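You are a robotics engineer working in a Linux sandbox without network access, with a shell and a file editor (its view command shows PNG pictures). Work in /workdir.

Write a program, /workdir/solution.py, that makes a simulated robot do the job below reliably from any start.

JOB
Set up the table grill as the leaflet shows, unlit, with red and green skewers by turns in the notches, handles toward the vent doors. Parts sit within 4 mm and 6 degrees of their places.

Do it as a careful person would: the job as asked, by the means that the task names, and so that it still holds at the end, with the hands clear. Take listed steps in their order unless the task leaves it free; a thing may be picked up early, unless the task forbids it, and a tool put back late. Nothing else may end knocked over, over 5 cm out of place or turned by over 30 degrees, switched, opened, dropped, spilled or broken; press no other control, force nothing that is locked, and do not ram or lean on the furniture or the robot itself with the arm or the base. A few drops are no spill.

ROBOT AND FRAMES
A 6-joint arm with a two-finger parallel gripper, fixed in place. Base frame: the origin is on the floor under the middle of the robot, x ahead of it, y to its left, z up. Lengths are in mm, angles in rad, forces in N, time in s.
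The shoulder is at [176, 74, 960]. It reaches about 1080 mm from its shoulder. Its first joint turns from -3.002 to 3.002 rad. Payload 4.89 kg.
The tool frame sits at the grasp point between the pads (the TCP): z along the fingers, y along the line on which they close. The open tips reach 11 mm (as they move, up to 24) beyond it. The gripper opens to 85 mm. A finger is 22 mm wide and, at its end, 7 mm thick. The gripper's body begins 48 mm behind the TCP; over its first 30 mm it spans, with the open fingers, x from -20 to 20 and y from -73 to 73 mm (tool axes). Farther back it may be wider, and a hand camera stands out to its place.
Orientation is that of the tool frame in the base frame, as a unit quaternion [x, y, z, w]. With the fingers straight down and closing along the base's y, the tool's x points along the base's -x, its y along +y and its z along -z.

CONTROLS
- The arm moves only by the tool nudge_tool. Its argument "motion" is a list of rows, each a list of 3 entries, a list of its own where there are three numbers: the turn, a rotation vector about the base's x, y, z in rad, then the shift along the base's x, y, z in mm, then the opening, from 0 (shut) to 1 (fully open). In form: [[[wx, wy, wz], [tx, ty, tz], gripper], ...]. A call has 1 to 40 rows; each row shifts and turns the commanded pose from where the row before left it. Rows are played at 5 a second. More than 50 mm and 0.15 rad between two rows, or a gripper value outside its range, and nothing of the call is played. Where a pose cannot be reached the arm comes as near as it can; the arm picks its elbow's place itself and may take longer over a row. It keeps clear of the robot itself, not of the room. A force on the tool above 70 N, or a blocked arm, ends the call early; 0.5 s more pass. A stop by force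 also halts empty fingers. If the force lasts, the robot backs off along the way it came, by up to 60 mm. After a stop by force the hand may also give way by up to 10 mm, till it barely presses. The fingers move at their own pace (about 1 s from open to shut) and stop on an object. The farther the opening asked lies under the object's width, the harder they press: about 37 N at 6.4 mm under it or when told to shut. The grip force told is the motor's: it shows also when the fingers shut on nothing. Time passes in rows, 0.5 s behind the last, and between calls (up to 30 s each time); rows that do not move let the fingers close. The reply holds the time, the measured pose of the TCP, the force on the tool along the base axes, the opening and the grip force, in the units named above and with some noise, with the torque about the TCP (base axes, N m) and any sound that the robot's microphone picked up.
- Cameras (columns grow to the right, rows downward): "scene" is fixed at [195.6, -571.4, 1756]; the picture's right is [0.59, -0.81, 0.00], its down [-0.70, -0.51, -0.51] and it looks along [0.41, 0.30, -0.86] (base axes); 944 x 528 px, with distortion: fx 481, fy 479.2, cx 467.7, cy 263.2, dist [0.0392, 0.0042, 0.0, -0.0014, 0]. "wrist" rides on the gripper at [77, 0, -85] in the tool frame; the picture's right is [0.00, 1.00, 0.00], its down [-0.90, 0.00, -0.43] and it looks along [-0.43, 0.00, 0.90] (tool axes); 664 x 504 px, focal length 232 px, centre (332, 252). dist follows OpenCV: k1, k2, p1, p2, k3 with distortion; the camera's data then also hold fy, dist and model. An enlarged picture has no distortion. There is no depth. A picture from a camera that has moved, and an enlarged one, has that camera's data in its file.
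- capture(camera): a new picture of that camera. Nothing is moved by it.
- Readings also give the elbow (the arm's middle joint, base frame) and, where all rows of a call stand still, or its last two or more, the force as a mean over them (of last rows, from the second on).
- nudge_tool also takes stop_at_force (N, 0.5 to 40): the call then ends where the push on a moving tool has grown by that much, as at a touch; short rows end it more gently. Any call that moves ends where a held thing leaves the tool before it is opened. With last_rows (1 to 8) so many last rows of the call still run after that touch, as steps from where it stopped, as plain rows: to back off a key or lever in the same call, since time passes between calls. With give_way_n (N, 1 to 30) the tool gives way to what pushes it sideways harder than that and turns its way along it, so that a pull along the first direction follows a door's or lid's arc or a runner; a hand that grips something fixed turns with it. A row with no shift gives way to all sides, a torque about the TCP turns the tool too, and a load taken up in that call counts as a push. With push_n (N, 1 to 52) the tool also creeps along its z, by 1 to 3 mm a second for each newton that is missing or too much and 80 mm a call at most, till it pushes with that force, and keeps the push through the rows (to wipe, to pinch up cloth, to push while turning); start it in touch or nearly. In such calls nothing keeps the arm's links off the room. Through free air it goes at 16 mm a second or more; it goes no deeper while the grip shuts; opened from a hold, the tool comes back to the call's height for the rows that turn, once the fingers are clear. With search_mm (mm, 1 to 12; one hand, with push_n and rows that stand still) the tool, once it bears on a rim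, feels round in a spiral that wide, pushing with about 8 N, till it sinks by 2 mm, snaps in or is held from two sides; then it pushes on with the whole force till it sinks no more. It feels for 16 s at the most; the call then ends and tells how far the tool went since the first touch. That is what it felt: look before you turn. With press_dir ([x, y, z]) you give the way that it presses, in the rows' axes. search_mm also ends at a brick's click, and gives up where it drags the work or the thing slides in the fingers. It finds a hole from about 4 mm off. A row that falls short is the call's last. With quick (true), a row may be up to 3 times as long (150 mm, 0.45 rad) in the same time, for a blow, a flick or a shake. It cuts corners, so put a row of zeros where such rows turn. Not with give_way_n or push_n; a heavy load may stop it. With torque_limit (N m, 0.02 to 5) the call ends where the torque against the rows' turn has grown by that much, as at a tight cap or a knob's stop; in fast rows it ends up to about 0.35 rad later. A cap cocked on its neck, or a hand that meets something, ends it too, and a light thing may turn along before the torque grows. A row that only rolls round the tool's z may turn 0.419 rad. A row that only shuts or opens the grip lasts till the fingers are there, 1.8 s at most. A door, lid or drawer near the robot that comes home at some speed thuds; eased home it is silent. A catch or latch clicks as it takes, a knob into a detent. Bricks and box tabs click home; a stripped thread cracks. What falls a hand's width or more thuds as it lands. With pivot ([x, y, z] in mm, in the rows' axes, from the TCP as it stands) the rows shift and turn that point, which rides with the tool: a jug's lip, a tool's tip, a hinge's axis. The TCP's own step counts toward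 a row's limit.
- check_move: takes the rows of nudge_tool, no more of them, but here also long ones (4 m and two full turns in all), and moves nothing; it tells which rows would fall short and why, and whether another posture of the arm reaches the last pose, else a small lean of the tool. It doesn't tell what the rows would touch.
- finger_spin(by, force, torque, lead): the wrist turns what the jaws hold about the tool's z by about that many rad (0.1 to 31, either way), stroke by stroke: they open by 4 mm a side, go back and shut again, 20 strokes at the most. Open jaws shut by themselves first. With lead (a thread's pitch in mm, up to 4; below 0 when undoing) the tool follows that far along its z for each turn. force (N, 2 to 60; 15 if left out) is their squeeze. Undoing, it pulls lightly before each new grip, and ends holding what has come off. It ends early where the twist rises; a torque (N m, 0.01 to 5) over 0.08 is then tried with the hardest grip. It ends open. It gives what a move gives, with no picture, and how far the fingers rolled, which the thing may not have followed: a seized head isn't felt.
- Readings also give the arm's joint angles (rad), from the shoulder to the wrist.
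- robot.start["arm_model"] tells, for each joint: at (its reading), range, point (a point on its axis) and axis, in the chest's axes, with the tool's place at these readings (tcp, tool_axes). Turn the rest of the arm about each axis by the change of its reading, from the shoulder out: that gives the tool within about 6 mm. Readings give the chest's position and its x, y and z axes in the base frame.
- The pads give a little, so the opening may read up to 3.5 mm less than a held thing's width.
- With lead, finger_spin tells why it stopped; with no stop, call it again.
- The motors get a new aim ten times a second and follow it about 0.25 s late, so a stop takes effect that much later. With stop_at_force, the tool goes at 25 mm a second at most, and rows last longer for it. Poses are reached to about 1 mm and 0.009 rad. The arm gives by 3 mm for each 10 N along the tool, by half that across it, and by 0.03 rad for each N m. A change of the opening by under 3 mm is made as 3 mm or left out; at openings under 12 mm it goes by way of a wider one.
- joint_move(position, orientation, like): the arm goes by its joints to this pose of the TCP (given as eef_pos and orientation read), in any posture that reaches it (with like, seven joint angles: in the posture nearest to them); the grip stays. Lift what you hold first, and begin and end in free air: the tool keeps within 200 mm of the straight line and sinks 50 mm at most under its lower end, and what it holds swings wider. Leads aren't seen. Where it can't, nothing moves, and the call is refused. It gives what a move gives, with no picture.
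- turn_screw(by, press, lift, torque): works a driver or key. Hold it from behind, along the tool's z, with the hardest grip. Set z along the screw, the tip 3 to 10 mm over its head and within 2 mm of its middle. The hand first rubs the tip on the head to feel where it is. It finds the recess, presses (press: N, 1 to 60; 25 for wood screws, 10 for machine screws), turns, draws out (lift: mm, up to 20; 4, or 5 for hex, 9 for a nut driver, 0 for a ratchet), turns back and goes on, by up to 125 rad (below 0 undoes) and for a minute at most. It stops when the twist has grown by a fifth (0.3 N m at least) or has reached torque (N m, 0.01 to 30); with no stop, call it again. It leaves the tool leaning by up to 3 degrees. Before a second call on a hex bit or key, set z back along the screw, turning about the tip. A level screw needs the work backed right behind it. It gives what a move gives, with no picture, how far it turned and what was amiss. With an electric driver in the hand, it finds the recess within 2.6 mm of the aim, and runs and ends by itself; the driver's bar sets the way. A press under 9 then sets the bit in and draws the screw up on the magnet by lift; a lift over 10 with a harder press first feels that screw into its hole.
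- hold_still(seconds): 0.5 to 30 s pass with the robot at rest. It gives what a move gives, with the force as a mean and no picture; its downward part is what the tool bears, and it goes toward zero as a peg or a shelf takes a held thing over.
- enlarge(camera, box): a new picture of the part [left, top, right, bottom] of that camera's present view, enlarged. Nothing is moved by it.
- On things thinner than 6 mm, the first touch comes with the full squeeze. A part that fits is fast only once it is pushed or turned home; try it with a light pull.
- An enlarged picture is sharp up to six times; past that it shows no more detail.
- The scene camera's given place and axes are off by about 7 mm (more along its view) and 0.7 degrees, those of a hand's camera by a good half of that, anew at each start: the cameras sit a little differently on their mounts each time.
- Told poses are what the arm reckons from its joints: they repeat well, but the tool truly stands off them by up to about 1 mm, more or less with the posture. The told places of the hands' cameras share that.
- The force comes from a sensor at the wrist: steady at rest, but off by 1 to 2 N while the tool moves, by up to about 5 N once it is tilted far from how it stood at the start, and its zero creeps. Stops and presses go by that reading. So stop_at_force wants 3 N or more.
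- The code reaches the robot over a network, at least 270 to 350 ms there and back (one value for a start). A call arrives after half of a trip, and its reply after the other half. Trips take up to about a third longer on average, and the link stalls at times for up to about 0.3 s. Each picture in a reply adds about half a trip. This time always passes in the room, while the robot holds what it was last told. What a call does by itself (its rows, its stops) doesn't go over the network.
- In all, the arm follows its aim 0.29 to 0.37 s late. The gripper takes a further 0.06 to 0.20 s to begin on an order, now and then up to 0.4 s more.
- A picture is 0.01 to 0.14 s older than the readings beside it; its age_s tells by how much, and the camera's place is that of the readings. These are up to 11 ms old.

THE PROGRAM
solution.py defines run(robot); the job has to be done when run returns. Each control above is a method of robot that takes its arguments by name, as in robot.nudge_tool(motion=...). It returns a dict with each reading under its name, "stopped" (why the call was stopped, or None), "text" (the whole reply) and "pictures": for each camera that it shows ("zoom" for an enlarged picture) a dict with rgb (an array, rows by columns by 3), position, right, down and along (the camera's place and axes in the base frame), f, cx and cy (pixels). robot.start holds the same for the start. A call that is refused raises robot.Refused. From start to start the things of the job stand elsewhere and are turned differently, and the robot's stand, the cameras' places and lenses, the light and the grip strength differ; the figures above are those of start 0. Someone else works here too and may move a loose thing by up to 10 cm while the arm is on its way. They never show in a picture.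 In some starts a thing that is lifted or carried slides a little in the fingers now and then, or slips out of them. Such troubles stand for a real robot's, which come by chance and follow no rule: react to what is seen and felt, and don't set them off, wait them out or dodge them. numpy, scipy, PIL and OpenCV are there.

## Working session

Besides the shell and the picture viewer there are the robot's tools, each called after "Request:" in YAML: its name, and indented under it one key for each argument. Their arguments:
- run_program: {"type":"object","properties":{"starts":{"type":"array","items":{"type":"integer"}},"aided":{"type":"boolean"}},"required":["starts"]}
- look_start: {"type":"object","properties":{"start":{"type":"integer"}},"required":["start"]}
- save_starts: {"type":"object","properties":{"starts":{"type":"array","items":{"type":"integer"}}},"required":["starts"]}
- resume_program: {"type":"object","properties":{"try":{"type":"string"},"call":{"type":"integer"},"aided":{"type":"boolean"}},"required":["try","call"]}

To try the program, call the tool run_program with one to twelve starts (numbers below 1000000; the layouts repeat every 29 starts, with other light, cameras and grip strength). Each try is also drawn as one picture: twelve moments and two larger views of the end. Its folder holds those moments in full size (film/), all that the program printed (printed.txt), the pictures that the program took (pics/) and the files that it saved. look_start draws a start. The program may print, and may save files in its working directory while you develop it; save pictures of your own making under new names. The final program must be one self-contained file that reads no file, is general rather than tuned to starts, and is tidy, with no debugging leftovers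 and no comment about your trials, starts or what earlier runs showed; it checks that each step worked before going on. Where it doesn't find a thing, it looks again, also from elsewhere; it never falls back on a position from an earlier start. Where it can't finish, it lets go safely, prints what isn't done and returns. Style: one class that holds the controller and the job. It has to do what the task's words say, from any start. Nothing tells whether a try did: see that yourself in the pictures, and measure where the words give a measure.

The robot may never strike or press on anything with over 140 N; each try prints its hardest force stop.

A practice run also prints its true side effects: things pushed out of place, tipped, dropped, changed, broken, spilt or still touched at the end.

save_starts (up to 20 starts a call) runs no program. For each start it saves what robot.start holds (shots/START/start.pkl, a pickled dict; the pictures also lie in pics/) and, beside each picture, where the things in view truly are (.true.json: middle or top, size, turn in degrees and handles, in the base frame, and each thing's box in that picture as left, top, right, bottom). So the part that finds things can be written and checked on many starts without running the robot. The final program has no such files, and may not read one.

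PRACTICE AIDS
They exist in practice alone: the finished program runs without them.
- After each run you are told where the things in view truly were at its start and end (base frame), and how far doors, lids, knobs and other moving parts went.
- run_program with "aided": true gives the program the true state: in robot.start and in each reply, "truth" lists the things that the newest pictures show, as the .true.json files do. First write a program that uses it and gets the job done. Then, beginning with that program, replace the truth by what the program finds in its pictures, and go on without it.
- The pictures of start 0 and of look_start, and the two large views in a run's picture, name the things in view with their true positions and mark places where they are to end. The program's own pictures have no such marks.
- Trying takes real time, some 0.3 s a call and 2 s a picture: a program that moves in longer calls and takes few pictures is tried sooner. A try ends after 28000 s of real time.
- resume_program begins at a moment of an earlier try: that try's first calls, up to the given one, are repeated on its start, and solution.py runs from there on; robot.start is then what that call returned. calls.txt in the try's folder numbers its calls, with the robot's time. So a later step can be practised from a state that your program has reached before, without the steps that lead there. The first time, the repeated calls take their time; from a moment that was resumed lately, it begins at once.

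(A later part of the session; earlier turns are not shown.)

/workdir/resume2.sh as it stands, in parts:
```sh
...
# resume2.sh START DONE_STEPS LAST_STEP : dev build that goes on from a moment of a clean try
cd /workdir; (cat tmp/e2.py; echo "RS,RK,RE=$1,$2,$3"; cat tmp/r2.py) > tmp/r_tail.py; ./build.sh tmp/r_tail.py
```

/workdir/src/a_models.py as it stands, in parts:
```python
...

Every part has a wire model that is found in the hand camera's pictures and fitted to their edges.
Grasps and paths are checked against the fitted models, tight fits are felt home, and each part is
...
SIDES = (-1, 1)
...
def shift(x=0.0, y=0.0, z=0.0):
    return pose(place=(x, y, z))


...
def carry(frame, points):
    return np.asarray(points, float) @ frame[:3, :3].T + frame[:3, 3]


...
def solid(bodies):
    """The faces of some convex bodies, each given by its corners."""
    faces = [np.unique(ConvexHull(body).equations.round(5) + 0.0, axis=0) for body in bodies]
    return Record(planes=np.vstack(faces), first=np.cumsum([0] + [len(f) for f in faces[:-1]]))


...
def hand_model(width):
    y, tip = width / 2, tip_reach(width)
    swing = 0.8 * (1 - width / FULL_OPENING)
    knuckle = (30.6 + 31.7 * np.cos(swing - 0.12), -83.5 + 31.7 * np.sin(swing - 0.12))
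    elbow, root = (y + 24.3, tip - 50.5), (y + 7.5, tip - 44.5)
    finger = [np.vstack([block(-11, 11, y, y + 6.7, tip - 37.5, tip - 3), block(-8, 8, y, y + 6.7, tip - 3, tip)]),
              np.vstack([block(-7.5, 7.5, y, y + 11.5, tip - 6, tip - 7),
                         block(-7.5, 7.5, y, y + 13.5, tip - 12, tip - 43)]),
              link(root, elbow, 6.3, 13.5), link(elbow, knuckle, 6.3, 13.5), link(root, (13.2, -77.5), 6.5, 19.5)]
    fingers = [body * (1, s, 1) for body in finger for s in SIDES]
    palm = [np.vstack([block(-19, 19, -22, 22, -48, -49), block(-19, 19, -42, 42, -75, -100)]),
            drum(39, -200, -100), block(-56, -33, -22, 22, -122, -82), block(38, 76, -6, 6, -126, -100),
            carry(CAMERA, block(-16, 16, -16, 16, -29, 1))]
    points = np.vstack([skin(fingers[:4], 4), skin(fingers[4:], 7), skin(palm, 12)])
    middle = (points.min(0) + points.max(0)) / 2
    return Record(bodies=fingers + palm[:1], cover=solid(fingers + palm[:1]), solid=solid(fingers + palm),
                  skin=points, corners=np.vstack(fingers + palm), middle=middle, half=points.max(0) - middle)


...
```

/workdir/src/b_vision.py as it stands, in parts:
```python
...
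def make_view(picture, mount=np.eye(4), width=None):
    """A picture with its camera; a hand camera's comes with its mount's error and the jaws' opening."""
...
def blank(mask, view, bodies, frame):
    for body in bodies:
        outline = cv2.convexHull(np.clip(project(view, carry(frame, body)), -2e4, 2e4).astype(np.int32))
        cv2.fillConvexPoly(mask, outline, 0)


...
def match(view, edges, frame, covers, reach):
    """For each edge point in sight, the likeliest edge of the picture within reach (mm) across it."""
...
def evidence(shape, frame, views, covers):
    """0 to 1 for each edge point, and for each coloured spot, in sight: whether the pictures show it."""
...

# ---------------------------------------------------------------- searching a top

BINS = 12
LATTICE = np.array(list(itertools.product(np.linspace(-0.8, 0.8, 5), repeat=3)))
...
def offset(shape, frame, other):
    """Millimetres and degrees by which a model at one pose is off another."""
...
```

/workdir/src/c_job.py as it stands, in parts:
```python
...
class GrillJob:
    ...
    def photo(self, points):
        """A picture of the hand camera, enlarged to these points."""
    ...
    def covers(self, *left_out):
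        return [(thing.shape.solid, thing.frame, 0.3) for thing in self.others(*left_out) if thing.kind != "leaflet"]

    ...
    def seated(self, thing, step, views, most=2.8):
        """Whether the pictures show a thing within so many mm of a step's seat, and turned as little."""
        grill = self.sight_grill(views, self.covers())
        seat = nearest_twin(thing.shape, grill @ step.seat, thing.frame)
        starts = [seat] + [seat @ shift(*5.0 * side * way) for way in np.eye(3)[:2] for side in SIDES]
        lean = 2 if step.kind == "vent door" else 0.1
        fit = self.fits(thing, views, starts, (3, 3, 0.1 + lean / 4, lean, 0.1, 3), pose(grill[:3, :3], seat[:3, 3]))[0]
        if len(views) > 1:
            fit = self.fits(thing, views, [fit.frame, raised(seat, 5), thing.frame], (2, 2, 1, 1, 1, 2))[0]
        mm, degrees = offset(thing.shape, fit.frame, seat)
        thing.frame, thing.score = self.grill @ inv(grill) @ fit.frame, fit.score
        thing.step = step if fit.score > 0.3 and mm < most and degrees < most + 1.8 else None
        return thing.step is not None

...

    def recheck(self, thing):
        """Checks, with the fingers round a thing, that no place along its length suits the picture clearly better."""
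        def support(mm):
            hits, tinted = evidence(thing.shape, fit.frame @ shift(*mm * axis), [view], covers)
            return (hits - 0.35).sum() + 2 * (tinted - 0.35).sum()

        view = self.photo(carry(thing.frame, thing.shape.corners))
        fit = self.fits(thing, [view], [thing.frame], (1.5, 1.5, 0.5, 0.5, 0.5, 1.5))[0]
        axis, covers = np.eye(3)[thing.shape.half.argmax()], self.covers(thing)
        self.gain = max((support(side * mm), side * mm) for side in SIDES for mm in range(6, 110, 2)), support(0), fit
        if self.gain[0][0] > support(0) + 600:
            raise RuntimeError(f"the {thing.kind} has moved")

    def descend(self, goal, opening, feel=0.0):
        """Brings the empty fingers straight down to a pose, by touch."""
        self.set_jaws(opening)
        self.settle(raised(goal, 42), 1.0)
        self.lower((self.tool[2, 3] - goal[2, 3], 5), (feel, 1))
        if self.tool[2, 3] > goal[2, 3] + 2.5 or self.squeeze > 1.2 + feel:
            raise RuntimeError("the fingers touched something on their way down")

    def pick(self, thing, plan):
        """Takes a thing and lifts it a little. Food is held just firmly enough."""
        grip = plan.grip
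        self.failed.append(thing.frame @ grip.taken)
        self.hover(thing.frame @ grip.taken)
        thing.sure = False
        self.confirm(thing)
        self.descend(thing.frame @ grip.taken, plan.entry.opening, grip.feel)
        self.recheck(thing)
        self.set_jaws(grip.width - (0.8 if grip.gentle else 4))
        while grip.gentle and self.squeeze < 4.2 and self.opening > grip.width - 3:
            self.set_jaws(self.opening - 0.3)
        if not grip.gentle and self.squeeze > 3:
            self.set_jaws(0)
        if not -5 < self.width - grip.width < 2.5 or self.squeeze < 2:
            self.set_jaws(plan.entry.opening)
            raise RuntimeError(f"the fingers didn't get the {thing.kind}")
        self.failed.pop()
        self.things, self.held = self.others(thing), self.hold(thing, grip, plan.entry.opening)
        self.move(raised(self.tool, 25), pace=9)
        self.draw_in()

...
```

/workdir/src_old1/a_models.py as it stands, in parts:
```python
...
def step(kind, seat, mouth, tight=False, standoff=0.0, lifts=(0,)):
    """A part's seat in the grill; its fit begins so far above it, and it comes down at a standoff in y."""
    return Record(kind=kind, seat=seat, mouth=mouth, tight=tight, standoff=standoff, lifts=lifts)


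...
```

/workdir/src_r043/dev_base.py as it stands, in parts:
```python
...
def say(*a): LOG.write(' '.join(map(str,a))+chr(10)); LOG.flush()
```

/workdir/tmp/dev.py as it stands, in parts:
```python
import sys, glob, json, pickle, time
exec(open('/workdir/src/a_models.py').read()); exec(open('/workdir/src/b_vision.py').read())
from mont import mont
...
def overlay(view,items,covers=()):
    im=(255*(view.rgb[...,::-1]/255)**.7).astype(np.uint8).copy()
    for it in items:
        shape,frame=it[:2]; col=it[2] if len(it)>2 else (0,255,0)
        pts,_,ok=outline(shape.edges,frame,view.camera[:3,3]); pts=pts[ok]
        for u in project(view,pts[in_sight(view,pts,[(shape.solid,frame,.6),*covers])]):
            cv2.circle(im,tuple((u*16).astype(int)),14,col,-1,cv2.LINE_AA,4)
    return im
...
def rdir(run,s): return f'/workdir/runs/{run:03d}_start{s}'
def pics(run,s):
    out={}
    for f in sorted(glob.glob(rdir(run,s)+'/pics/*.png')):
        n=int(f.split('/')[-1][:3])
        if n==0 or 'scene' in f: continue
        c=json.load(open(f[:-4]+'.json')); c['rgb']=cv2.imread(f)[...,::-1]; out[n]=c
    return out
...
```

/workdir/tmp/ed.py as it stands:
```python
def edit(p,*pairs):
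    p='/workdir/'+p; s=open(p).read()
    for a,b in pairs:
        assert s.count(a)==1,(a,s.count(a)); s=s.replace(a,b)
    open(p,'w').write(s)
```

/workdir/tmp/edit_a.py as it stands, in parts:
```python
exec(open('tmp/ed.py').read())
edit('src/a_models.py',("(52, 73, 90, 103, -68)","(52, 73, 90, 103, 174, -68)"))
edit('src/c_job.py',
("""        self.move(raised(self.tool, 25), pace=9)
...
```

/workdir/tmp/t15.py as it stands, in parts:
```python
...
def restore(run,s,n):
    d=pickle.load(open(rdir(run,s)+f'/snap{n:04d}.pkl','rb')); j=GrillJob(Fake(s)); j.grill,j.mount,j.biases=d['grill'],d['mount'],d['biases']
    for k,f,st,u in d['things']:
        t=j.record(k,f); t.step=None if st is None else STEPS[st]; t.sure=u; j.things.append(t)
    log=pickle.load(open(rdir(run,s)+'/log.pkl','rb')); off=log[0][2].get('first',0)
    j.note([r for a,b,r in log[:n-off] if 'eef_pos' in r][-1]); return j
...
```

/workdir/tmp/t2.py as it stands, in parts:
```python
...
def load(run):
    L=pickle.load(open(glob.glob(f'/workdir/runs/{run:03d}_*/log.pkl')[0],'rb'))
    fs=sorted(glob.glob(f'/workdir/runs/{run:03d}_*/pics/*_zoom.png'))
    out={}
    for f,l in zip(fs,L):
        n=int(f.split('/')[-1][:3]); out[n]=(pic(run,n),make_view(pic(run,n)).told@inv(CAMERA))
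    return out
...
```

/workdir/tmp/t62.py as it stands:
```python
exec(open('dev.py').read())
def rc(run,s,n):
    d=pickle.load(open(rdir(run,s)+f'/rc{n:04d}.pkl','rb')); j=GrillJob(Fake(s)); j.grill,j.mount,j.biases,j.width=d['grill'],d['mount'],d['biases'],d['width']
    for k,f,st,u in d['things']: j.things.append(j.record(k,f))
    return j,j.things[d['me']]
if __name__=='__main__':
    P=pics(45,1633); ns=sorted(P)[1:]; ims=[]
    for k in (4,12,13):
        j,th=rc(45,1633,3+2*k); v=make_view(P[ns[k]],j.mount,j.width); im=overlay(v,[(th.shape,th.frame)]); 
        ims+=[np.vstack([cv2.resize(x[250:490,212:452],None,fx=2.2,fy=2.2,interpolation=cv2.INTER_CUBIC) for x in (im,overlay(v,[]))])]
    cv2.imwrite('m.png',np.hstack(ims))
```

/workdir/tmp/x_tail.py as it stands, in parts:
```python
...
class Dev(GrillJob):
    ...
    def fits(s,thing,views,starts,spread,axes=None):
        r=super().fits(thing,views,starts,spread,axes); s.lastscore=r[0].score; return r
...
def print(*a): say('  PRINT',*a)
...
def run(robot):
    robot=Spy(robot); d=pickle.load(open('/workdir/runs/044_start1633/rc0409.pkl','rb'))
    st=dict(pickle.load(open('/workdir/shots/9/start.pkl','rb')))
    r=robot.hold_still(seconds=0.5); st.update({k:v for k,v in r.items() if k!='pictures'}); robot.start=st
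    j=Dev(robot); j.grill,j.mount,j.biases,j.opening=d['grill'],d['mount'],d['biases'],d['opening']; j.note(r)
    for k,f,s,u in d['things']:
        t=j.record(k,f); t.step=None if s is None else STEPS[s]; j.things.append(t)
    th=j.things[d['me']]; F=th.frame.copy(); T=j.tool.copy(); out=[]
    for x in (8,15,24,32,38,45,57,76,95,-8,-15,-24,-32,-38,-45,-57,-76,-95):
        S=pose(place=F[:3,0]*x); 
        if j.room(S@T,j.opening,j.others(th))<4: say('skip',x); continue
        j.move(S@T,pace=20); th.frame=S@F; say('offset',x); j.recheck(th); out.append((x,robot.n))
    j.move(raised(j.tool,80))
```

View /workdir/tmp/m.png

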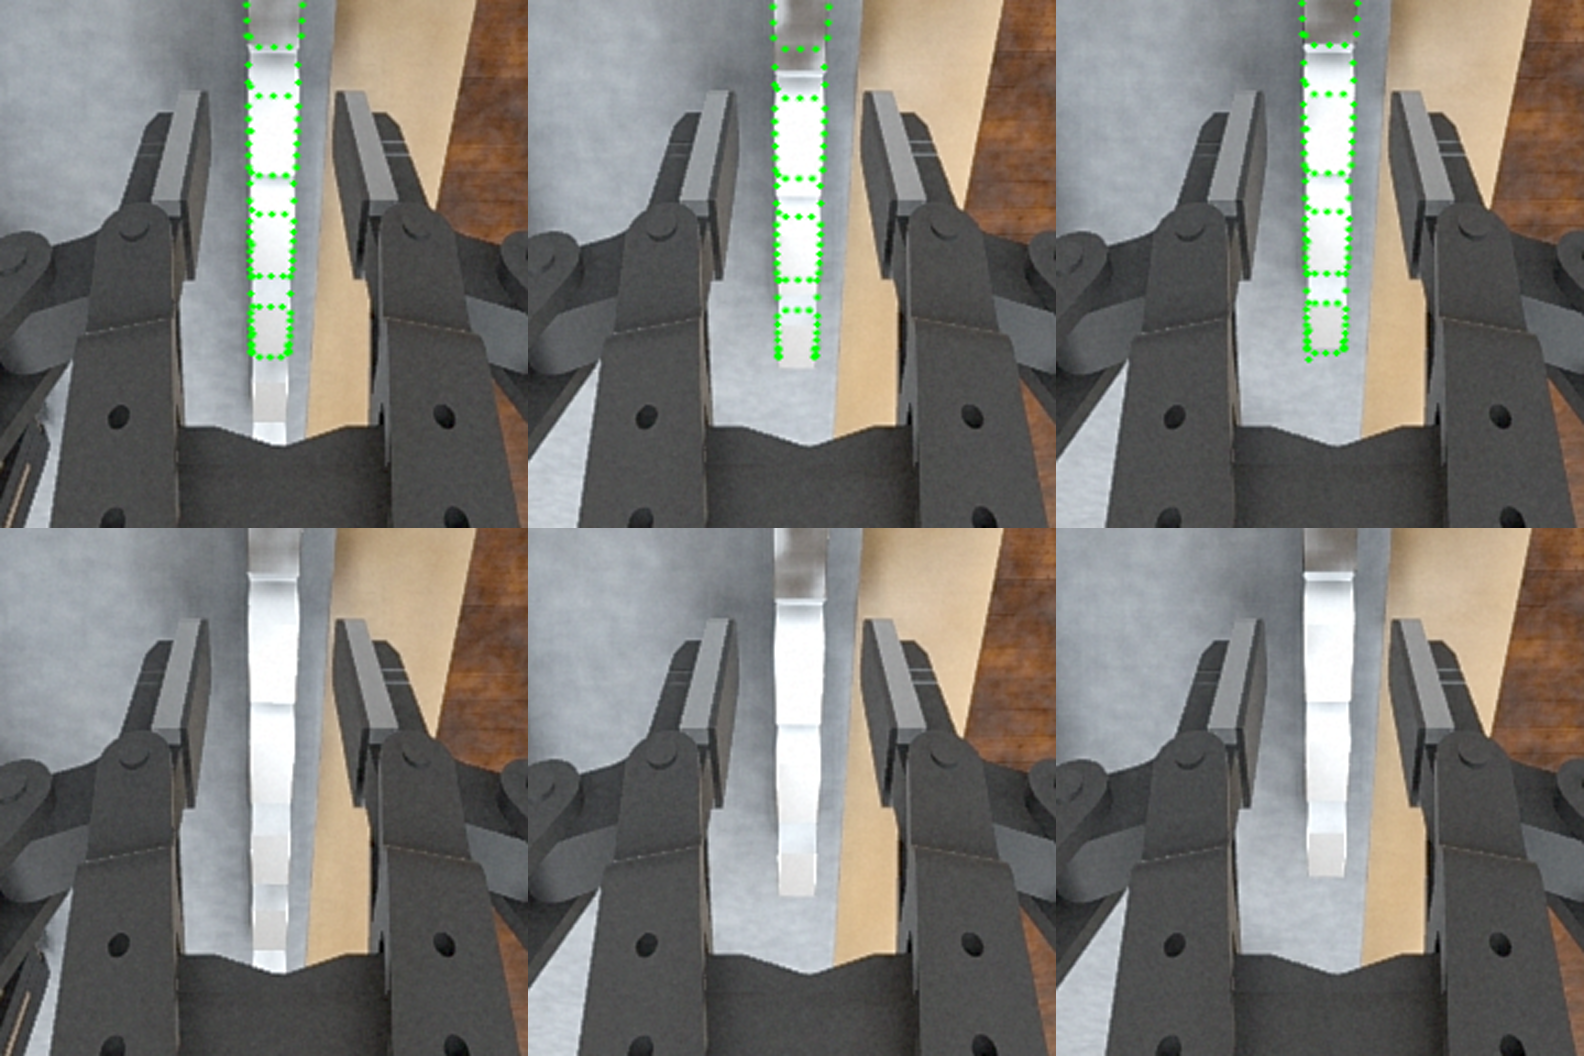

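```bash
cd /workdir; cat > tmp/e.py <<'EOF'
exec(open('tmp/ed.py').read())
edit('src/a_models.py',
('''    return Record(bodies=fingers + palm[:1], cover=solid(fingers + palm[:1]), solid=solid(fingers + palm),
''','''    in_view = [*fingers, np.minimum(palm[0], (np.inf, np.inf, -60))]
    return Record(bodies=in_view, cover=solid(in_view), solid=solid(fingers + palm),
'''))
EOF
python3 tmp/e.py; cd tmp; cat > t63.py <<'EOF'
exec(open('t62.py').read().split("if __name__")[0])
ims=[]
P=pics(45,1633); ns=sorted(P)[1:]; j,th=rc(45,1633,3); Q=pics(43,1633)
S=pickle.load(open('/workdir/shots/9/start.pkl','rb'))['pictures']['wrist']
for p,w in ((S,85),(P[ns[0]],j.width),(Q[427],11.5),(Q[483],45)):
    v=make_view(p,j.mount,w); im=overlay(v,[]); m=np.ones(im.shape[:2],np.uint8); blank(m,v,hand_model(round(w)).bodies,v.tool)
    im[(m-cv2.erode(m,np.ones((3,3))))>0]=(0,255,0); ims.append(im[250:])
cv2.imwrite('m.png',np.vstack([np.hstack(ims[:2]),np.hstack(ims[2:])]))
def test(j,th,v,base=.35):
    fit=j.fits(th,[v],[th.frame],(1.5,1.5,.5,.5,.5,1.5))[0]; axis=np.eye(3)[th.shape.half.argmax()]; cov=j.covers(th)
    def sup(mm):
        h,t=evidence(th.shape,fit.frame@shift(*mm*axis),[v],cov); return (h-base).sum()+2*(t-base).sum()
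    g=max((sup(s*m),s*m) for s in SIDES for m in range(6,110,2)); return round(float(g[0]-sup(0)),1),g[1]
for k,x in enumerate((8,15,24,32,38,45,57,76,95,-8,-15,-24,-32,-38,-45,-57,-76,-95)):
    j,th=rc(45,1633,3+2*k); v=make_view(P[ns[k]],j.mount,j.width); print(x,test(j,th,v),test(j,th,v,.5),end=' | ')
print()
for s in (1633,1502,1748,1859):
    P=pics(44,s); calls=open(rdir(44,s)+'/calls.txt').read().split('\n'); pc=[i+1 for i,l in enumerate(calls) if l.endswith(('enlarge','capture'))]; ns=sorted(P); out=[]
    for f in sorted(glob.glob(rdir(44,s)+'/rc*')):
        n=int(f[-8:-4]); j,th=rc(44,s,n); v=make_view(P[ns[pc.index(n)]],j.mount,j.width); out.append(f"{th.kind[:3]} {test(j,th,v)[0]}/{test(j,th,v,.5)[0]}")
    print(s,' '.join(out))
EOF
OMP_NUM_THREADS=1 python3 t63.py
```

```text
8 (13.9, -8) (13.0, -8) | 15 (20.8, -14) (21.0, -14) | 24 (17.8, -24) (18.1, -24) | 32 (15.1, -36) (14.5, -36) | 38 (7.7, -38) (7.5, -38) | 45 (12.9, -48) (11.7, -48) | 57 (16.6, -20) (16.9, -20) | 76 (16.3, -76) (19.2, -76) | 95 (26.0, -98) (27.9, -98) | -8 (18.7, 6) (19.3, 6) | -15 (19.8, 14) (21.4, 14) | -24 (18.4, 24) (21.1, 24) | -32 (14.6, 32) (18.8, 32) | -38 (10.0, 38) (14.7, 38) | -45 (23.6, 44) (28.4, 44) | -57 (33.8, 58) (39.9, 58) | -76 (20.7, 76) (28.9, 76) | -95 (39.4, 98) (50.0, 98) | 
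1633 ash -19.9/-17.1 ash -24.3/-22.3 fir -50.6/-42.6 log -19.5/-18.1 log -16.2/-15.4 log -18.4/-16.7 log -17.8/-16.3 ven -23.4/-20.3 ven -61.5/-48.4 ven -59.9/-56.4 ven -61.3/-50.1 ven -58.2/-43.9 rai -5.7/-1.6 rai -15.8/-11.1 gla -23.7/-16.5 red -28.9/-29.2 gre -14.3/-14.1 red -30.6/-30.9 gre -16.0/-16.0 red -34.2/-34.2 gre -14.8/-14.8
1502 ash -26.0/-24.4 fir -49.0/-45.2 log -19.0/-18.0 log -18.8/-17.7 log -17.9/-16.8 log -17.4/-16.3 ven -25.4/-24.8 ven -25.9/-25.4 rai -7.6/-3.8 rai -5.0/-0.9 gla -24.4/-23.7 red -19.2/-18.0 gre -12.3/-12.7 red -14.8/-14.1 red -15.5/-14.6 gre -16.1/-16.4 red -19.7/-18.9 gre -16.2/-16.4
1748 ash -17.0/-14.6 ash -25.0/-23.1 fir -46.0/-39.7 log -15.6/-14.5 log -17.6/-16.6 log -16.4/-15.3 log 37.2/54.1 log -16.2/-16.2 ven -17.9/-16.9 ven -63.9/-51.5 ven -47.7/-38.7 ven -61.1/-50.9 rai -10.6/-6.9 rai -11.7/-7.8 gla -24.4/-21.5 red -21.2/-19.2 gre -11.5/-11.5 red -19.6/-17.8 gre -9.8/-9.7 red -21.8/-19.7 gre -9.4/-9.4
1859 ash -26.3/-23.8 fir -42.8/-33.8 log -17.3/-16.2 log -16.9/-15.8 log -17.5/-16.4 log -15.3/-14.2 ven -25.5/-25.2 ven -26.5/-26.7 ven -15.6/-11.3 rai -8.0/-4.4 rai -6.3/-2.1 gla -18.8/-11.1 red -17.5/-16.9 gre -11.3/-11.3 red -17.1/-16.4 gre -13.0/-13.3 red -20.2/-19.5 gre -18.2/-18.6
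```

View /workdir/tmp/m.png

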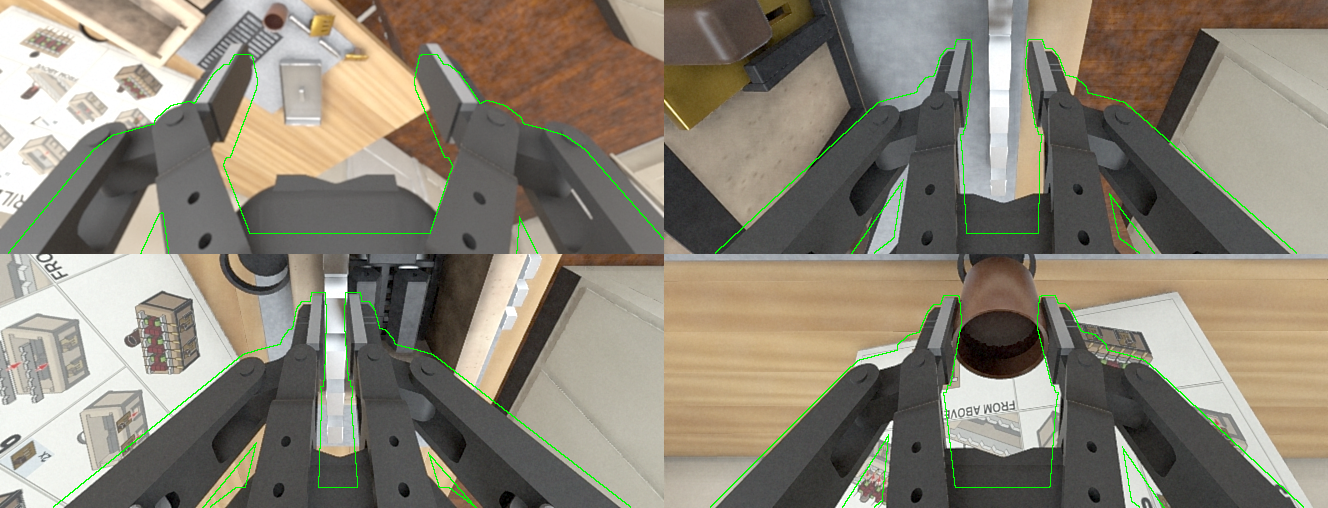

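```bash
cd /workdir; sed -i 's/(np.inf, np.inf, -60)/(np.inf, np.inf, -54)/' src/a_models.py; cd tmp; OMP_NUM_THREADS=1 python3 t63.py
```

```text
8 (13.3, -8) (13.3, -8) | 15 (17.7, -14) (19.0, -14) | 24 (22.4, -24) (25.4, -24) | 32 (17.8, -36) (20.3, -36) | 38 (12.8, -38) (16.1, -38) | 45 (13.9, -46) (18.1, -46) | 57 (21.3, -60) (28.0, -60) | 76 (24.3, -74) (32.4, -74) | 95 (32.6, -100) (41.0, -100) | -8 (18.7, 6) (19.3, 6) | -15 (19.8, 14) (21.4, 14) | -24 (18.4, 24) (21.1, 24) | -32 (13.9, 32) (17.2, 32) | -38 (10.0, 38) (14.7, 38) | -45 (23.6, 44) (28.4, 44) | -57 (32.9, 58) (38.6, 58) | -76 (20.0, 76) (28.0, 76) | -95 (38.4, 98) (48.6, 98) | 
1633 ash -19.9/-17.1 ash -24.3/-22.3 fir -50.6/-42.6 log -19.5/-18.1 log -16.2/-15.4 log -18.4/-16.7 log -17.8/-16.3 ven -23.4/-20.3 ven -61.5/-48.4 ven -59.9/-56.4 ven -61.3/-50.1 ven -58.2/-43.9 rai -6.0/-2.1 rai -15.8/-11.1 gla -23.7/-16.5 red -25.4/-26.3 gre -13.0/-14.2 red -27.6/-28.5 gre -12.7/-14.0 red -28.7/-27.2 gre -16.3/-17.6
1502 ash -26.0/-24.4 fir -49.0/-45.2 log -19.0/-18.0 log -18.8/-17.7 log -17.9/-16.8 log -17.4/-16.3 ven -25.4/-24.8 ven -25.9/-25.4 rai -5.9/-5.2 rai -4.5/-3.6 gla -24.4/-23.7 red -18.7/-17.4 gre -9.3/-10.6 red -17.2/-16.1 red -14.5/-13.3 gre -11.7/-13.1 red -16.3/-15.1 gre -12.2/-13.1
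1748 ash -17.0/-14.6 ash -25.0/-23.1 fir -46.0/-39.7 log -15.6/-14.5 log -17.6/-16.6 log -16.4/-15.3 log 37.2/54.1 log -16.2/-16.2 ven -17.9/-16.9 ven -63.9/-51.5 ven -47.7/-38.7 ven -61.1/-50.9 rai -7.2/-5.3 rai -5.8/-4.0 gla -24.4/-21.5 red -20.9/-22.0 gre -13.4/-14.7 red -22.1/-22.5 gre -12.0/-13.2 red -19.8/-18.8 gre -11.6/-12.8
1859 ash -26.3/-23.8 fir -42.8/-33.8 log -17.3/-16.2 log -16.9/-15.8 log -17.5/-16.4 log -15.3/-14.2 ven -25.5/-25.2 ven -26.5/-26.7 ven -15.6/-11.3 rai -5.8/-5.2 rai -6.4/-5.2 gla -18.8/-11.1 red -17.6/-16.4 gre -9.7/-10.9 red -15.5/-14.3 gre -11.3/-12.7 red -15.0/-13.8 gre -11.6/-13.3
```

View /workdir/tmp/m.png

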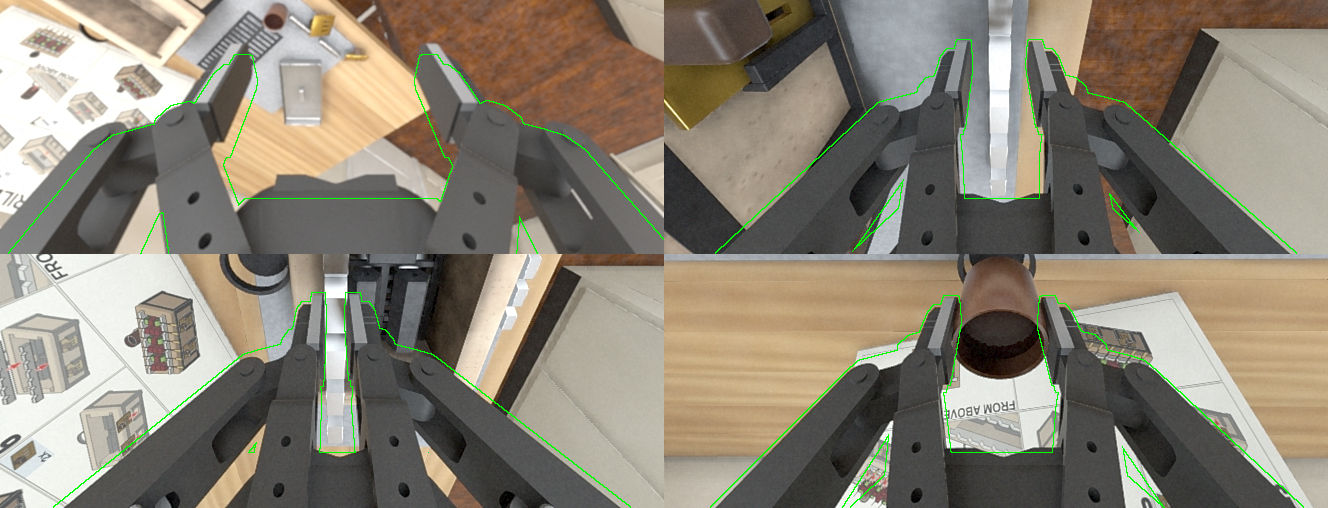

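```bash
cd /workdir; cat > tmp/e.py <<'EOF'
exec(open('tmp/ed.py').read())
s=open('src/c_job.py').read(); a=s.index('    def recheck'); b=s.index('    def descend')
s=s[:a]+'''    def recheck(self, thing):
        """Checks once more, before the fingers shut on it, that a thing is where they are."""
        view = self.photo(carry(thing.frame, thing.shape.corners))
        fit = self.fits(thing, [view], [thing.frame], (1.5, 1.5, 0.5, 0.5, 0.5, 1.5))[0]
        if rivalry(thing.shape, fit.frame, [view], self.covers(thing), 0.15 if self.side else 0.35) > 4:
            raise RuntimeError(f"the {thing.kind} has moved")

'''+s[b:]; open('src/c_job.py','w').write(s)
edit('src/b_vision.py',('''

# ---------------------------------------------------------------- searching a top''','''

def rivalry(shape, frame, views, covers, chance):
    """How much better than this pose some other place along the model's length suits the pictures.
    Each point in sight counts by how far its evidence is above chance."""
    def support(mm):
        hits, tinted = evidence(shape, frame @ shift(*mm * np.eye(3)[shape.half.argmax()]), views, covers)
        return (hits - chance).sum() + 2 * (tinted - chance).sum()
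    return max(support(side * mm) for side in SIDES for mm in range(6, 110, 2)) - support(0)


# ---------------------------------------------------------------- searching a top'''))
s=open('tmp/e2.py').read(); a=s.index('    def recheck'); b=s.index('    def pick')
s=s[:a]+s[b:]
s=s.replace("SKEW={}\n","SKEW={}\n_riv=rivalry\ndef rivalry(*a):\n    r=_riv(*a); say('   RIVAL',round(float(r),1)); return r\n")
open('tmp/e2.py','w').write(s)
EOF
python3 tmp/e.py; cd tmp; cat > t64.py <<'EOF'
exec(open('t15.py').read().split("if __name__")[0])
import re,copy
def picmap(run,s):
    P=pics(run,s); calls=open(rdir(run,s)+'/calls.txt').read().split('\n'); pc=[i+1 for i,l in enumerate(calls) if l.endswith(('enlarge','capture'))]
    return dict(zip(pc,[P[n] for n in sorted(P)]))
for s in (1633,1502,1748,1859):
    M=picmap(44,s); L=open(rdir(44,s)+'/dev.txt').read().split('\n')
    for l in L:
        m=re.match(r'\[(\d+) t\d+\]\s+seated rail (\d)',l)
        if not m: continue
        n,k=int(m.group(1)),int(m.group(2)); ns=[c for c in M if c<=n][-k:]
        snaps=sorted(int(f[-8:-4]) for f in glob.glob(rdir(44,s)+'/snap*')); sn=[q for q in snaps if q>=n] or snaps[-1:]
        j=restore(44,s,sn[0]); V=[make_view(M[c],j.mount,85) for c in ns]
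        if k==3 and globals().get('lastn')==(s,n): continue
        lastn=(s,n)
        th=[t for t in j.things if t.kind=='rail' and t.step][-1]; step=th.step; F=th.frame.copy(); out=[]
        for d in (0,7,12,20,28,38,76,-7,-12,-20,-38,-76):
            st=copy.copy(step); st.seat=shift(d)@step.seat; th.frame=j.grill@st.seat; ok=j.seated(th,st,V,3.3)
            out.append(f"{d}:{'Y' if ok else 'n'}{th.score:.2f}/{rivalry(th.shape,th.frame,V,j.covers(th),.35):.0f}")
        print(s,n,k,' '.join(out))
EOF
OMP_NUM_THREADS=1 timeout 560 python3 t64.py
```

```text
1633 402 1 0:Y0.77/-14 7:n0.77/-13 12:n0.71/12 20:n0.66/11 28:Y0.65/27 38:Y0.70/15 76:Y0.68/28 -7:n0.77/-15 -12:Y0.62/29 -20:n0.61/21 -38:Y0.61/29 -76:Y0.49/50
1633 425 1 0:Y0.80/-16 7:n0.80/-15 12:n0.72/11 20:n0.66/18 28:Y0.67/20 38:Y0.73/17 76:Y0.72/23 -7:n0.80/-13 -12:Y0.66/13 -20:n0.64/18 -38:Y0.63/20 -76:Y0.52/29
1633 434 3 0:Y0.86/-45 7:n0.86/-45 12:Y0.61/122 20:n0.61/122 28:n0.76/48 38:Y0.76/49 76:Y0.71/74 -7:n0.86/-47 -12:Y0.58/94 -20:n0.58/126 -38:Y0.74/49 -76:Y0.68/80
1633 643 3 0:Y0.82/-45 7:n0.82/-46 12:n0.62/49 20:n0.57/128 28:Y0.55/141 38:Y0.71/46 76:Y0.65/86 -7:n0.82/-46 -12:n0.59/52 -20:n0.55/130 -38:Y0.70/47 -76:Y0.64/81
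1502 326 1 0:Y0.86/-21 7:n0.86/-21 12:Y0.67/24 20:n0.67/25 28:n0.70/32 38:Y0.71/32 76:Y0.56/58 -7:n0.86/-21 -12:Y0.69/31 -20:n0.70/24 -38:Y0.78/20 -76:Y0.77/33
1502 355 1 0:Y0.90/-19 7:n0.90/-19 12:Y0.71/16 20:n0.71/16 28:n0.74/23 38:Y0.74/24 76:Y0.59/48 -7:n0.90/-19 -12:Y0.72/35 -20:n0.74/17 -38:Y0.82/18 -76:Y0.81/30
1502 364 3 0:Y0.87/-60 7:n0.87/-61 12:Y0.59/133 20:n0.56/118 28:n0.78/61 38:Y0.78/61 76:Y0.72/109 -7:n0.87/-60 -12:Y0.57/127 -20:n0.57/140 -38:Y0.77/64 -76:Y0.71/111
1502 620 3 0:Y0.82/-55 7:n0.82/-56 12:Y0.56/115 20:n0.53/130 28:Y0.55/110 38:Y0.72/49 76:Y0.66/96 -7:n0.82/-55 -12:Y0.55/130 -20:n0.54/120 -38:Y0.72/60 -76:Y0.65/101
1748 402 1 0:Y0.80/-15 7:n0.80/-15 12:Y0.68/18 20:n0.69/22 28:n0.69/22 38:Y0.75/14 76:Y0.73/25 -7:n0.80/-15 -12:Y0.65/28 -20:n0.65/29 -38:Y0.63/32 -76:Y0.50/55
1748 429 1 0:Y0.82/-15 7:n0.82/-15 12:Y0.70/24 20:n0.70/22 28:Y0.69/29 38:Y0.78/15 76:Y0.77/27 -7:n0.82/-16 -12:Y0.67/28 -20:n0.65/33 -38:Y0.66/28 -76:Y0.53/50
1748 438 3 0:Y0.86/-56 7:n0.86/-57 12:Y0.59/144 20:n0.59/145 28:n0.77/59 38:Y0.77/59 76:Y0.71/102 -7:n0.86/-57 -12:Y0.56/107 -20:n0.55/154 -38:Y0.76/56 -76:Y0.68/105
1748 635 3 0:Y0.81/-64 7:n0.81/-64 12:n0.62/35 20:n0.53/132 28:n0.72/59 38:Y0.72/58 76:Y0.65/104 -7:n0.81/-63 -12:n0.60/46 -20:n0.54/144 -38:Y0.72/65 -76:Y0.65/114
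1859 372 1 0:Y0.89/-21 7:n0.89/-21 12:Y0.70/32 20:n0.70/32 28:n0.75/28 38:Y0.75/28 76:Y0.58/58 -7:n0.89/-21 -12:Y0.69/26 -20:n0.73/26 -38:Y0.81/19 -76:Y0.79/32
1859 399 1 0:Y0.88/-13 7:n0.88/-13 12:Y0.71/22 20:n0.72/22 28:Y0.66/18 38:Y0.74/13 76:Y0.59/26 -7:n0.88/-13 -12:Y0.69/14 -20:Y0.73/22 -38:Y0.80/14 -76:Y0.78/22
1859 408 3 0:Y0.87/-37 7:n0.87/-48 12:n0.87/-46 20:n0.59/123 28:Y0.57/139 38:Y0.77/55 76:Y0.72/95 -7:n0.87/-48 -12:Y0.57/124 -20:Y0.57/140 -38:Y0.74/68 -76:Y0.67/121
1859 611 3 0:Y0.82/-41 7:n0.82/-41 12:Y0.57/92 20:n0.57/97 28:Y0.54/141 38:Y0.72/42 76:Y0.65/77 -7:n0.82/-42 -12:n0.60/69 -20:n0.55/97 -38:Y0.71/52 -76:Y0.65/91
```

```bash
cd /workdir; cat > tmp/e.py <<'EOF'
exec(open('tmp/ed.py').read())
edit('src/c_job.py',('''        thing.step = step if fit.score > 0.3 and mm < most and degrees < most + 1.8 else None
''','''        sound = fit.score > 0.3 and rivalry(thing.shape, fit.frame, views, self.covers(thing), fit.score / 2) < 5
        thing.step = step if sound and mm < most and degrees < most + 1.8 else None
'''))
EOF
python3 tmp/e.py; cd tmp; cat > t65.py <<'EOF'
exec(open('t64.py').read().split("for s in (1633")[0])
_r=rivalry
def rivalry(*a):
    global last; t=time.time(); last=_r(*a); globals()['dt']=time.time()-t; return last
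for run,s in eval(sys.argv[1]):
    M=picmap(run,s); L=open(rdir(run,s)+'/dev.txt').read().split('\n'); out={}; seen=set(); T=0
    snaps=sorted(int(f[-8:-4]) for f in glob.glob(rdir(run,s)+'/snap*')); cur=None
    for l in L:
        m=re.match(r'\[(\d+) t\d+\]\s+seated (\D+) (\d) True',l)
        if not m: continue
        n,kind,k=int(m.group(1)),m.group(2),int(m.group(3)); ns=[c for c in M if c<=n][-k:]
        if (n,kind) in seen: continue
        seen.add((n,kind)); sn=[q for q in snaps if q>=n] or snaps[-1:]
        j=restore(run,s,sn[0]); V=[make_view(M[c],j.mount,85) for c in ns]
        ths=[t for t in j.things if t.kind==kind and t.step]
        for th in (ths if k>1 else ths[-1:]):
            last=np.nan; ok=j.seated(th,th.step,V,3.3); T+=dt; out.setdefault(kind[:3],[]).append(f"{'' if ok else 'N'}{last:.0f}"+("*" if k>1 else ""))
    print(run,s,round(T),' | '.join(k+' '+' '.join(v) for k,v in out.items()),flush=True)
EOF
(OMP_NUM_THREADS=1 timeout 560 python3 t65.py "[(44,1633),(44,1502),(36,115),(36,117),(36,124)]" > a.txt &
OMP_NUM_THREADS=1 timeout 560 python3 t65.py "[(44,1748),(44,1859),(36,119),(36,121)]" > b.txt; wait); cat a.txt b.txt
```

```text
44 1633 26 ash -19 | fir -40 | log -10 -4 -7 -1 -17* -19* -16* -19* | ven -34 -42 -56* -44* -46* -34* | rai -16 -13 -66* -64* -60* -67* | gla -27 -66* | red -21 -19 -22 -99* -105* -99* | gre -13 -14 -12 -129* -108* -119*
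44 1502 26 ash -15 | fir -30 | log -7 -6 -7 -4 -15* -15* -10* -16* | ven -37 -40 -52* -47* -42* -43* | rai -20 -19 -56* -60* -58* -64* | gla -19 -58* | red -19 -21 -20 -79* -117* -97* | gre -13 -16 -17 -116* -117* -95*
36 115 21 ash -15 | fir -42 | log -7 -2 -10 -7 -16* -12* -13* -15* | ven -40 -41 -48* -29* | rai -13 -14 -47* -63* | gla -22 -45* | red -22 -17 -19 -57* -64* -69* | gre -15 -15 -17 -107* -95* -68* -45*
36 117 22 ash -16 | fir -37 | log -17 -6 -26* 2* -29* -4 -29* -12* -16* -6* N14* -18* -7* | ven -42 -36 -50* -39* | rai -20 -18 -55* -60* | gla -18 -47* | red -21 -22 -19 -68* -107* -95* | gre -15 -14 -16 -107* -122* -104*
36 124 18 ash -18 | fir -37 | log -11 -11 -13 -7 -19* -19* -15* -26* | ven -45 -37 -45* -48* | rai -16 -14 -64* -67* | gla -18 -56* | red -20 -16 -17 -74* -113* -97* | gre -14 -17 -14 -114* -111* -106*
44 1748 25 ash -21 | fir -32 | log -12 -7 -6 -6 -14* -17* -13* -21* | ven -40 -43 -54* -52* -47* -52* | rai -14 -13 -58* -53* -59* -62* | gla -19 -60* | red -19 -15 -16 -72* -113* -90* | gre -20 -17 -18 -118* -117* -101*
44 1859 27 ash -21 | fir -35 | log -9 -6 -7 -3 -12* -9* -13* -14* | ven -32 -32 -44* -49* -39* -39* | rai -20 -19 -69* -61* -60* -65* | gla -21 -62* | red -21 -15 -17 -73* -106* -90* | gre -18 -13 -17 -120* -119* -98*
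36 119 21 ash -16 | fir -42 | log -14 -2 -9 2 -14* -11* -13* -15* | ven -40 -30 -48* -49* | rai -19 -16 -61* -63* | gla -17 -62* | red -20 -18 -19 -68* -99* -53* -61* | gre -10 -16 -14 -112* -102* -105*
36 121 20 ash -24 | fir -29 | log -11 -3 -12 -4 -20* -17* -20* -17* | ven -43 -49 -48* -46* | rai -17 -16 -51* -60* | gla -17 -57* | red -24 -20 -16 -80* -101* -57* -66* | gre -15 -15 -15 -102* -107* -104*
```

```bash
cd /workdir; grep 'seated log\|INSTALL log\|SETB\|slide c\|VERD' runs/036_start117/dev.txt | cut -c1-170; cd tmp; cat > t66.py <<'EOF'
exec(open('t64.py').read().split("for s in (1633")[0])
for run,s in ((44,1633),(44,1859),(36,119)):
    M=picmap(run,s); L=open(rdir(run,s)+'/dev.txt').read().split('\n')
    n=[int(m.group(1)) for m in (re.match(r'\[(\d+) t\d+\]\s+seated log 2',l) for l in L) if m][-1]
    sn=[q for q in sorted(int(f[-8:-4]) for f in glob.glob(rdir(run,s)+'/snap*')) if q>=n][0]
    j=restore(run,s,sn); V=[make_view(M[c],j.mount,85) for c in [c for c in M if c<=n][-2:]]
    for th in [t for t in j.things if t.kind=='log']:
        step=th.step; F=th.frame.copy(); out=[]
        for d in (0,5,8,10,12,-5,-8,-10,-12):
            st=copy.copy(step); st.seat=shift(d)@step.seat; th.frame=j.grill@st.seat; ok=j.seated(th,st,V,3.3)
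            out.append(f"{d}:{'Y' if ok else 'n'}{th.score:.2f}/{offset(th.shape,th.frame,j.grill@st.seat)[0]:.0f}/{rivalry(th.shape,th.frame,V,j.covers(th),th.score/2):.0f}")
        th.frame,th.step=F,step; print(s,' '.join(out))
EOF
OMP_NUM_THREADS=1 timeout 560 python3 t66.py
```

```text
[67 t143]    SETBACK the fingers didn't get the fire grate
[105 t209] INSTALL log [-58.   20.3]
[132 t254]  seated log 1 True 0.67 [ 1.9   1.69 -0.03 -0.    0.01  0.06]
[132 t254] INSTALL log [58.  20.3]
[159 t300]  seated log 1 True 0.53 [-2.14  1.58 -0.02  0.    0.01 -0.2 ]
[159 t300] INSTALL log [-58.  -20.3]
[186 t346]  seated log 1 False 0.47 [ 3.01  0.44 -0.03  0.   -0.01  0.54]
[186 t346] INSTALL log [-58.  -20.3]
[192 t358]  seated log 2 False 0.68 [ 3.31  0.66 -0.68  0.31  0.05  0.56]
[192 t358]  slide c5.0 in 4.1@33 out 3.0@30 [ -54.69  -19.64   67.82   -0.08    0.49 -179.44]
[204 t381] INSTALL log [-58.  -20.3]
[210 t393]  seated log 2 True 0.7 [ 0.07  2.03 -0.76  0.21  0.03 -0.11]
[210 t393] INSTALL log [ 58.  -20.3]
[235 t438]  seated log 1 True 0.52 [-1.15  0.92 -0.03  0.02  0.03  0.08]
[241 t448]  seated log 2 True 0.66 [ 2.47  1.79 -1.   -0.02 -0.8   0.08]
[241 t448]  seated log 2 False 0.54 [-3.23  1.38  1.09  0.22  1.06  0.03]
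[241 t448]  seated log 2 True 0.64 [ 1.49  2.01  1.2   0.82 -0.78 -0.01]
[241 t448]  seated log 2 True 0.55 [-1.39  0.92 -0.78  0.47  0.65  0.09]
[241 t448] INSTALL log [58.  20.3]
[248 t462]  seated log 2 True 0.65 [-1.66  1.66 -0.    0.84  0.83 -0.16]
[635 t1198]    SETBACK found no way to take the red skewer
VERDICT ash 1.3 | fir 1.4 | log 2.4[1.7, 1.6, -0.5] | log 3.0[-2.3, 1.8, -0.5] | log 1.7 | log 1.5 | ven 1.4 | ven 1.1 | rai 1.4 | rai 0.3 | gla 0.9 | red 1.6 | gre 1.0 |
1633 0:Y0.61/1/-18 5:n0.61/4/-18 8:n0.61/7/-18 10:n0.61/9/-15 12:n0.51/4/15 -5:n0.61/6/-18 -8:n0.61/9/-17 -10:n0.47/2/19 -12:n0.47/0/18
1633 0:Y0.58/1/-17 5:n0.58/4/-17 8:n0.58/7/-18 10:n0.58/9/-17 12:n0.41/0/26 -5:n0.58/6/-17 -8:n0.56/7/-12 -10:n0.47/1/15 -12:n0.47/3/15
1633 0:Y0.64/1/-17 5:n0.64/5/-17 8:n0.64/8/-16 10:n0.54/2/16 12:n0.56/4/16 -5:n0.64/6/-17 -8:n0.64/8/-17 -10:n0.52/2/20 -12:n0.52/1/20
1633 0:Y0.53/1/-18 5:n0.53/5/-19 8:n0.53/9/-18 10:n0.53/10/-19 12:n0.37/1/24 -5:n0.53/5/-18 -8:n0.53/7/-18 -10:n0.41/2/19 -12:n0.41/4/20
1859 0:Y0.59/2/-13 5:n0.59/3/-14 8:n0.59/6/-13 10:n0.59/8/-14 12:n0.49/3/17 -5:n0.59/7/-13 -8:n0.59/10/-12 -10:n0.49/1/19 -12:n0.47/0/22
1859 0:Y0.53/1/-5 5:n0.53/5/-11 8:n0.53/8/-5 10:n0.53/10/-11 12:n0.45/4/16 -5:n0.52/4/-2 -8:n0.52/7/-3 -10:n0.52/9/-2 -12:n0.47/3/12
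1859 0:Y0.60/3/-13 5:n0.60/3/-13 8:n0.60/6/-13 10:n0.60/8/-13 12:n0.52/4/10 -5:n0.60/7/-13 -8:n0.60/10/-13 -10:n0.46/1/23 -12:n0.46/2/23
1859 0:Y0.49/1/-14 5:n0.49/6/-14 8:n0.49/9/-14 10:n0.38/3/19 12:n0.35/1/26 -5:n0.49/4/-14 -8:n0.49/7/-14 -10:n0.41/2/11 -12:n0.39/1/16
119 0:Y0.56/2/-13 5:n0.56/4/-13 8:n0.56/7/-12 10:n0.56/9/-13 12:n0.45/4/15 -5:n0.56/6/-13 -8:n0.56/9/-13 -10:n0.43/0/23 -12:n0.43/2/22
119 0:Y0.52/1/-10 5:n0.52/5/-10 8:n0.52/8/-10 10:n0.52/10/-10 12:n0.43/3/19 -5:n0.53/5/-10 -8:n0.52/8/-10 -10:n0.46/2/12 -12:n0.42/3/21
119 0:Y0.56/2/-13 5:n0.56/4/-13 8:n0.56/7/-13 10:n0.56/9/-13 12:n0.45/4/16 -5:n0.56/6/-13 -8:n0.56/9/-13 -10:n0.56/11/-13 -12:n0.42/2/23
119 0:Y0.48/1/-15 5:n0.48/5/-15 8:n0.48/8/-15 10:n0.48/10/-15 12:n0.36/2/24 -5:n0.48/5/-15 -8:n0.48/8/-14 -10:n0.41/3/11 -12:n0.41/5/11
```

```bash
cd /workdir; sed -i 's/0.15 if self.side else 0.35) > 4:/0.15 if self.side else 0.35) > 5:/' src/c_job.py; ./build.sh tmp/e2.py; OMP_NUM_THREADS=1 timeout 550 python3 tmp/mock.py 16 0 7 | tail -3; ./build.sh; awk 'length>120' solution.py | wc -l; cp solution.py tmp/clean_r046.py; rm -rf src_r046; cp -r src src_r046; python3 -c "print([(n,n%29) for n in (2003,2117,2241,2368,2456,2590)])"
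```

```text
1838 solution.py
0 done 0 sim 637 cpu 7
7 done 0 sim 632 cpu 7
1720 solution.py
0
[(2003, 2), (2117, 0), (2241, 8), (2368, 19), (2456, 20), (2590, 9)]
```

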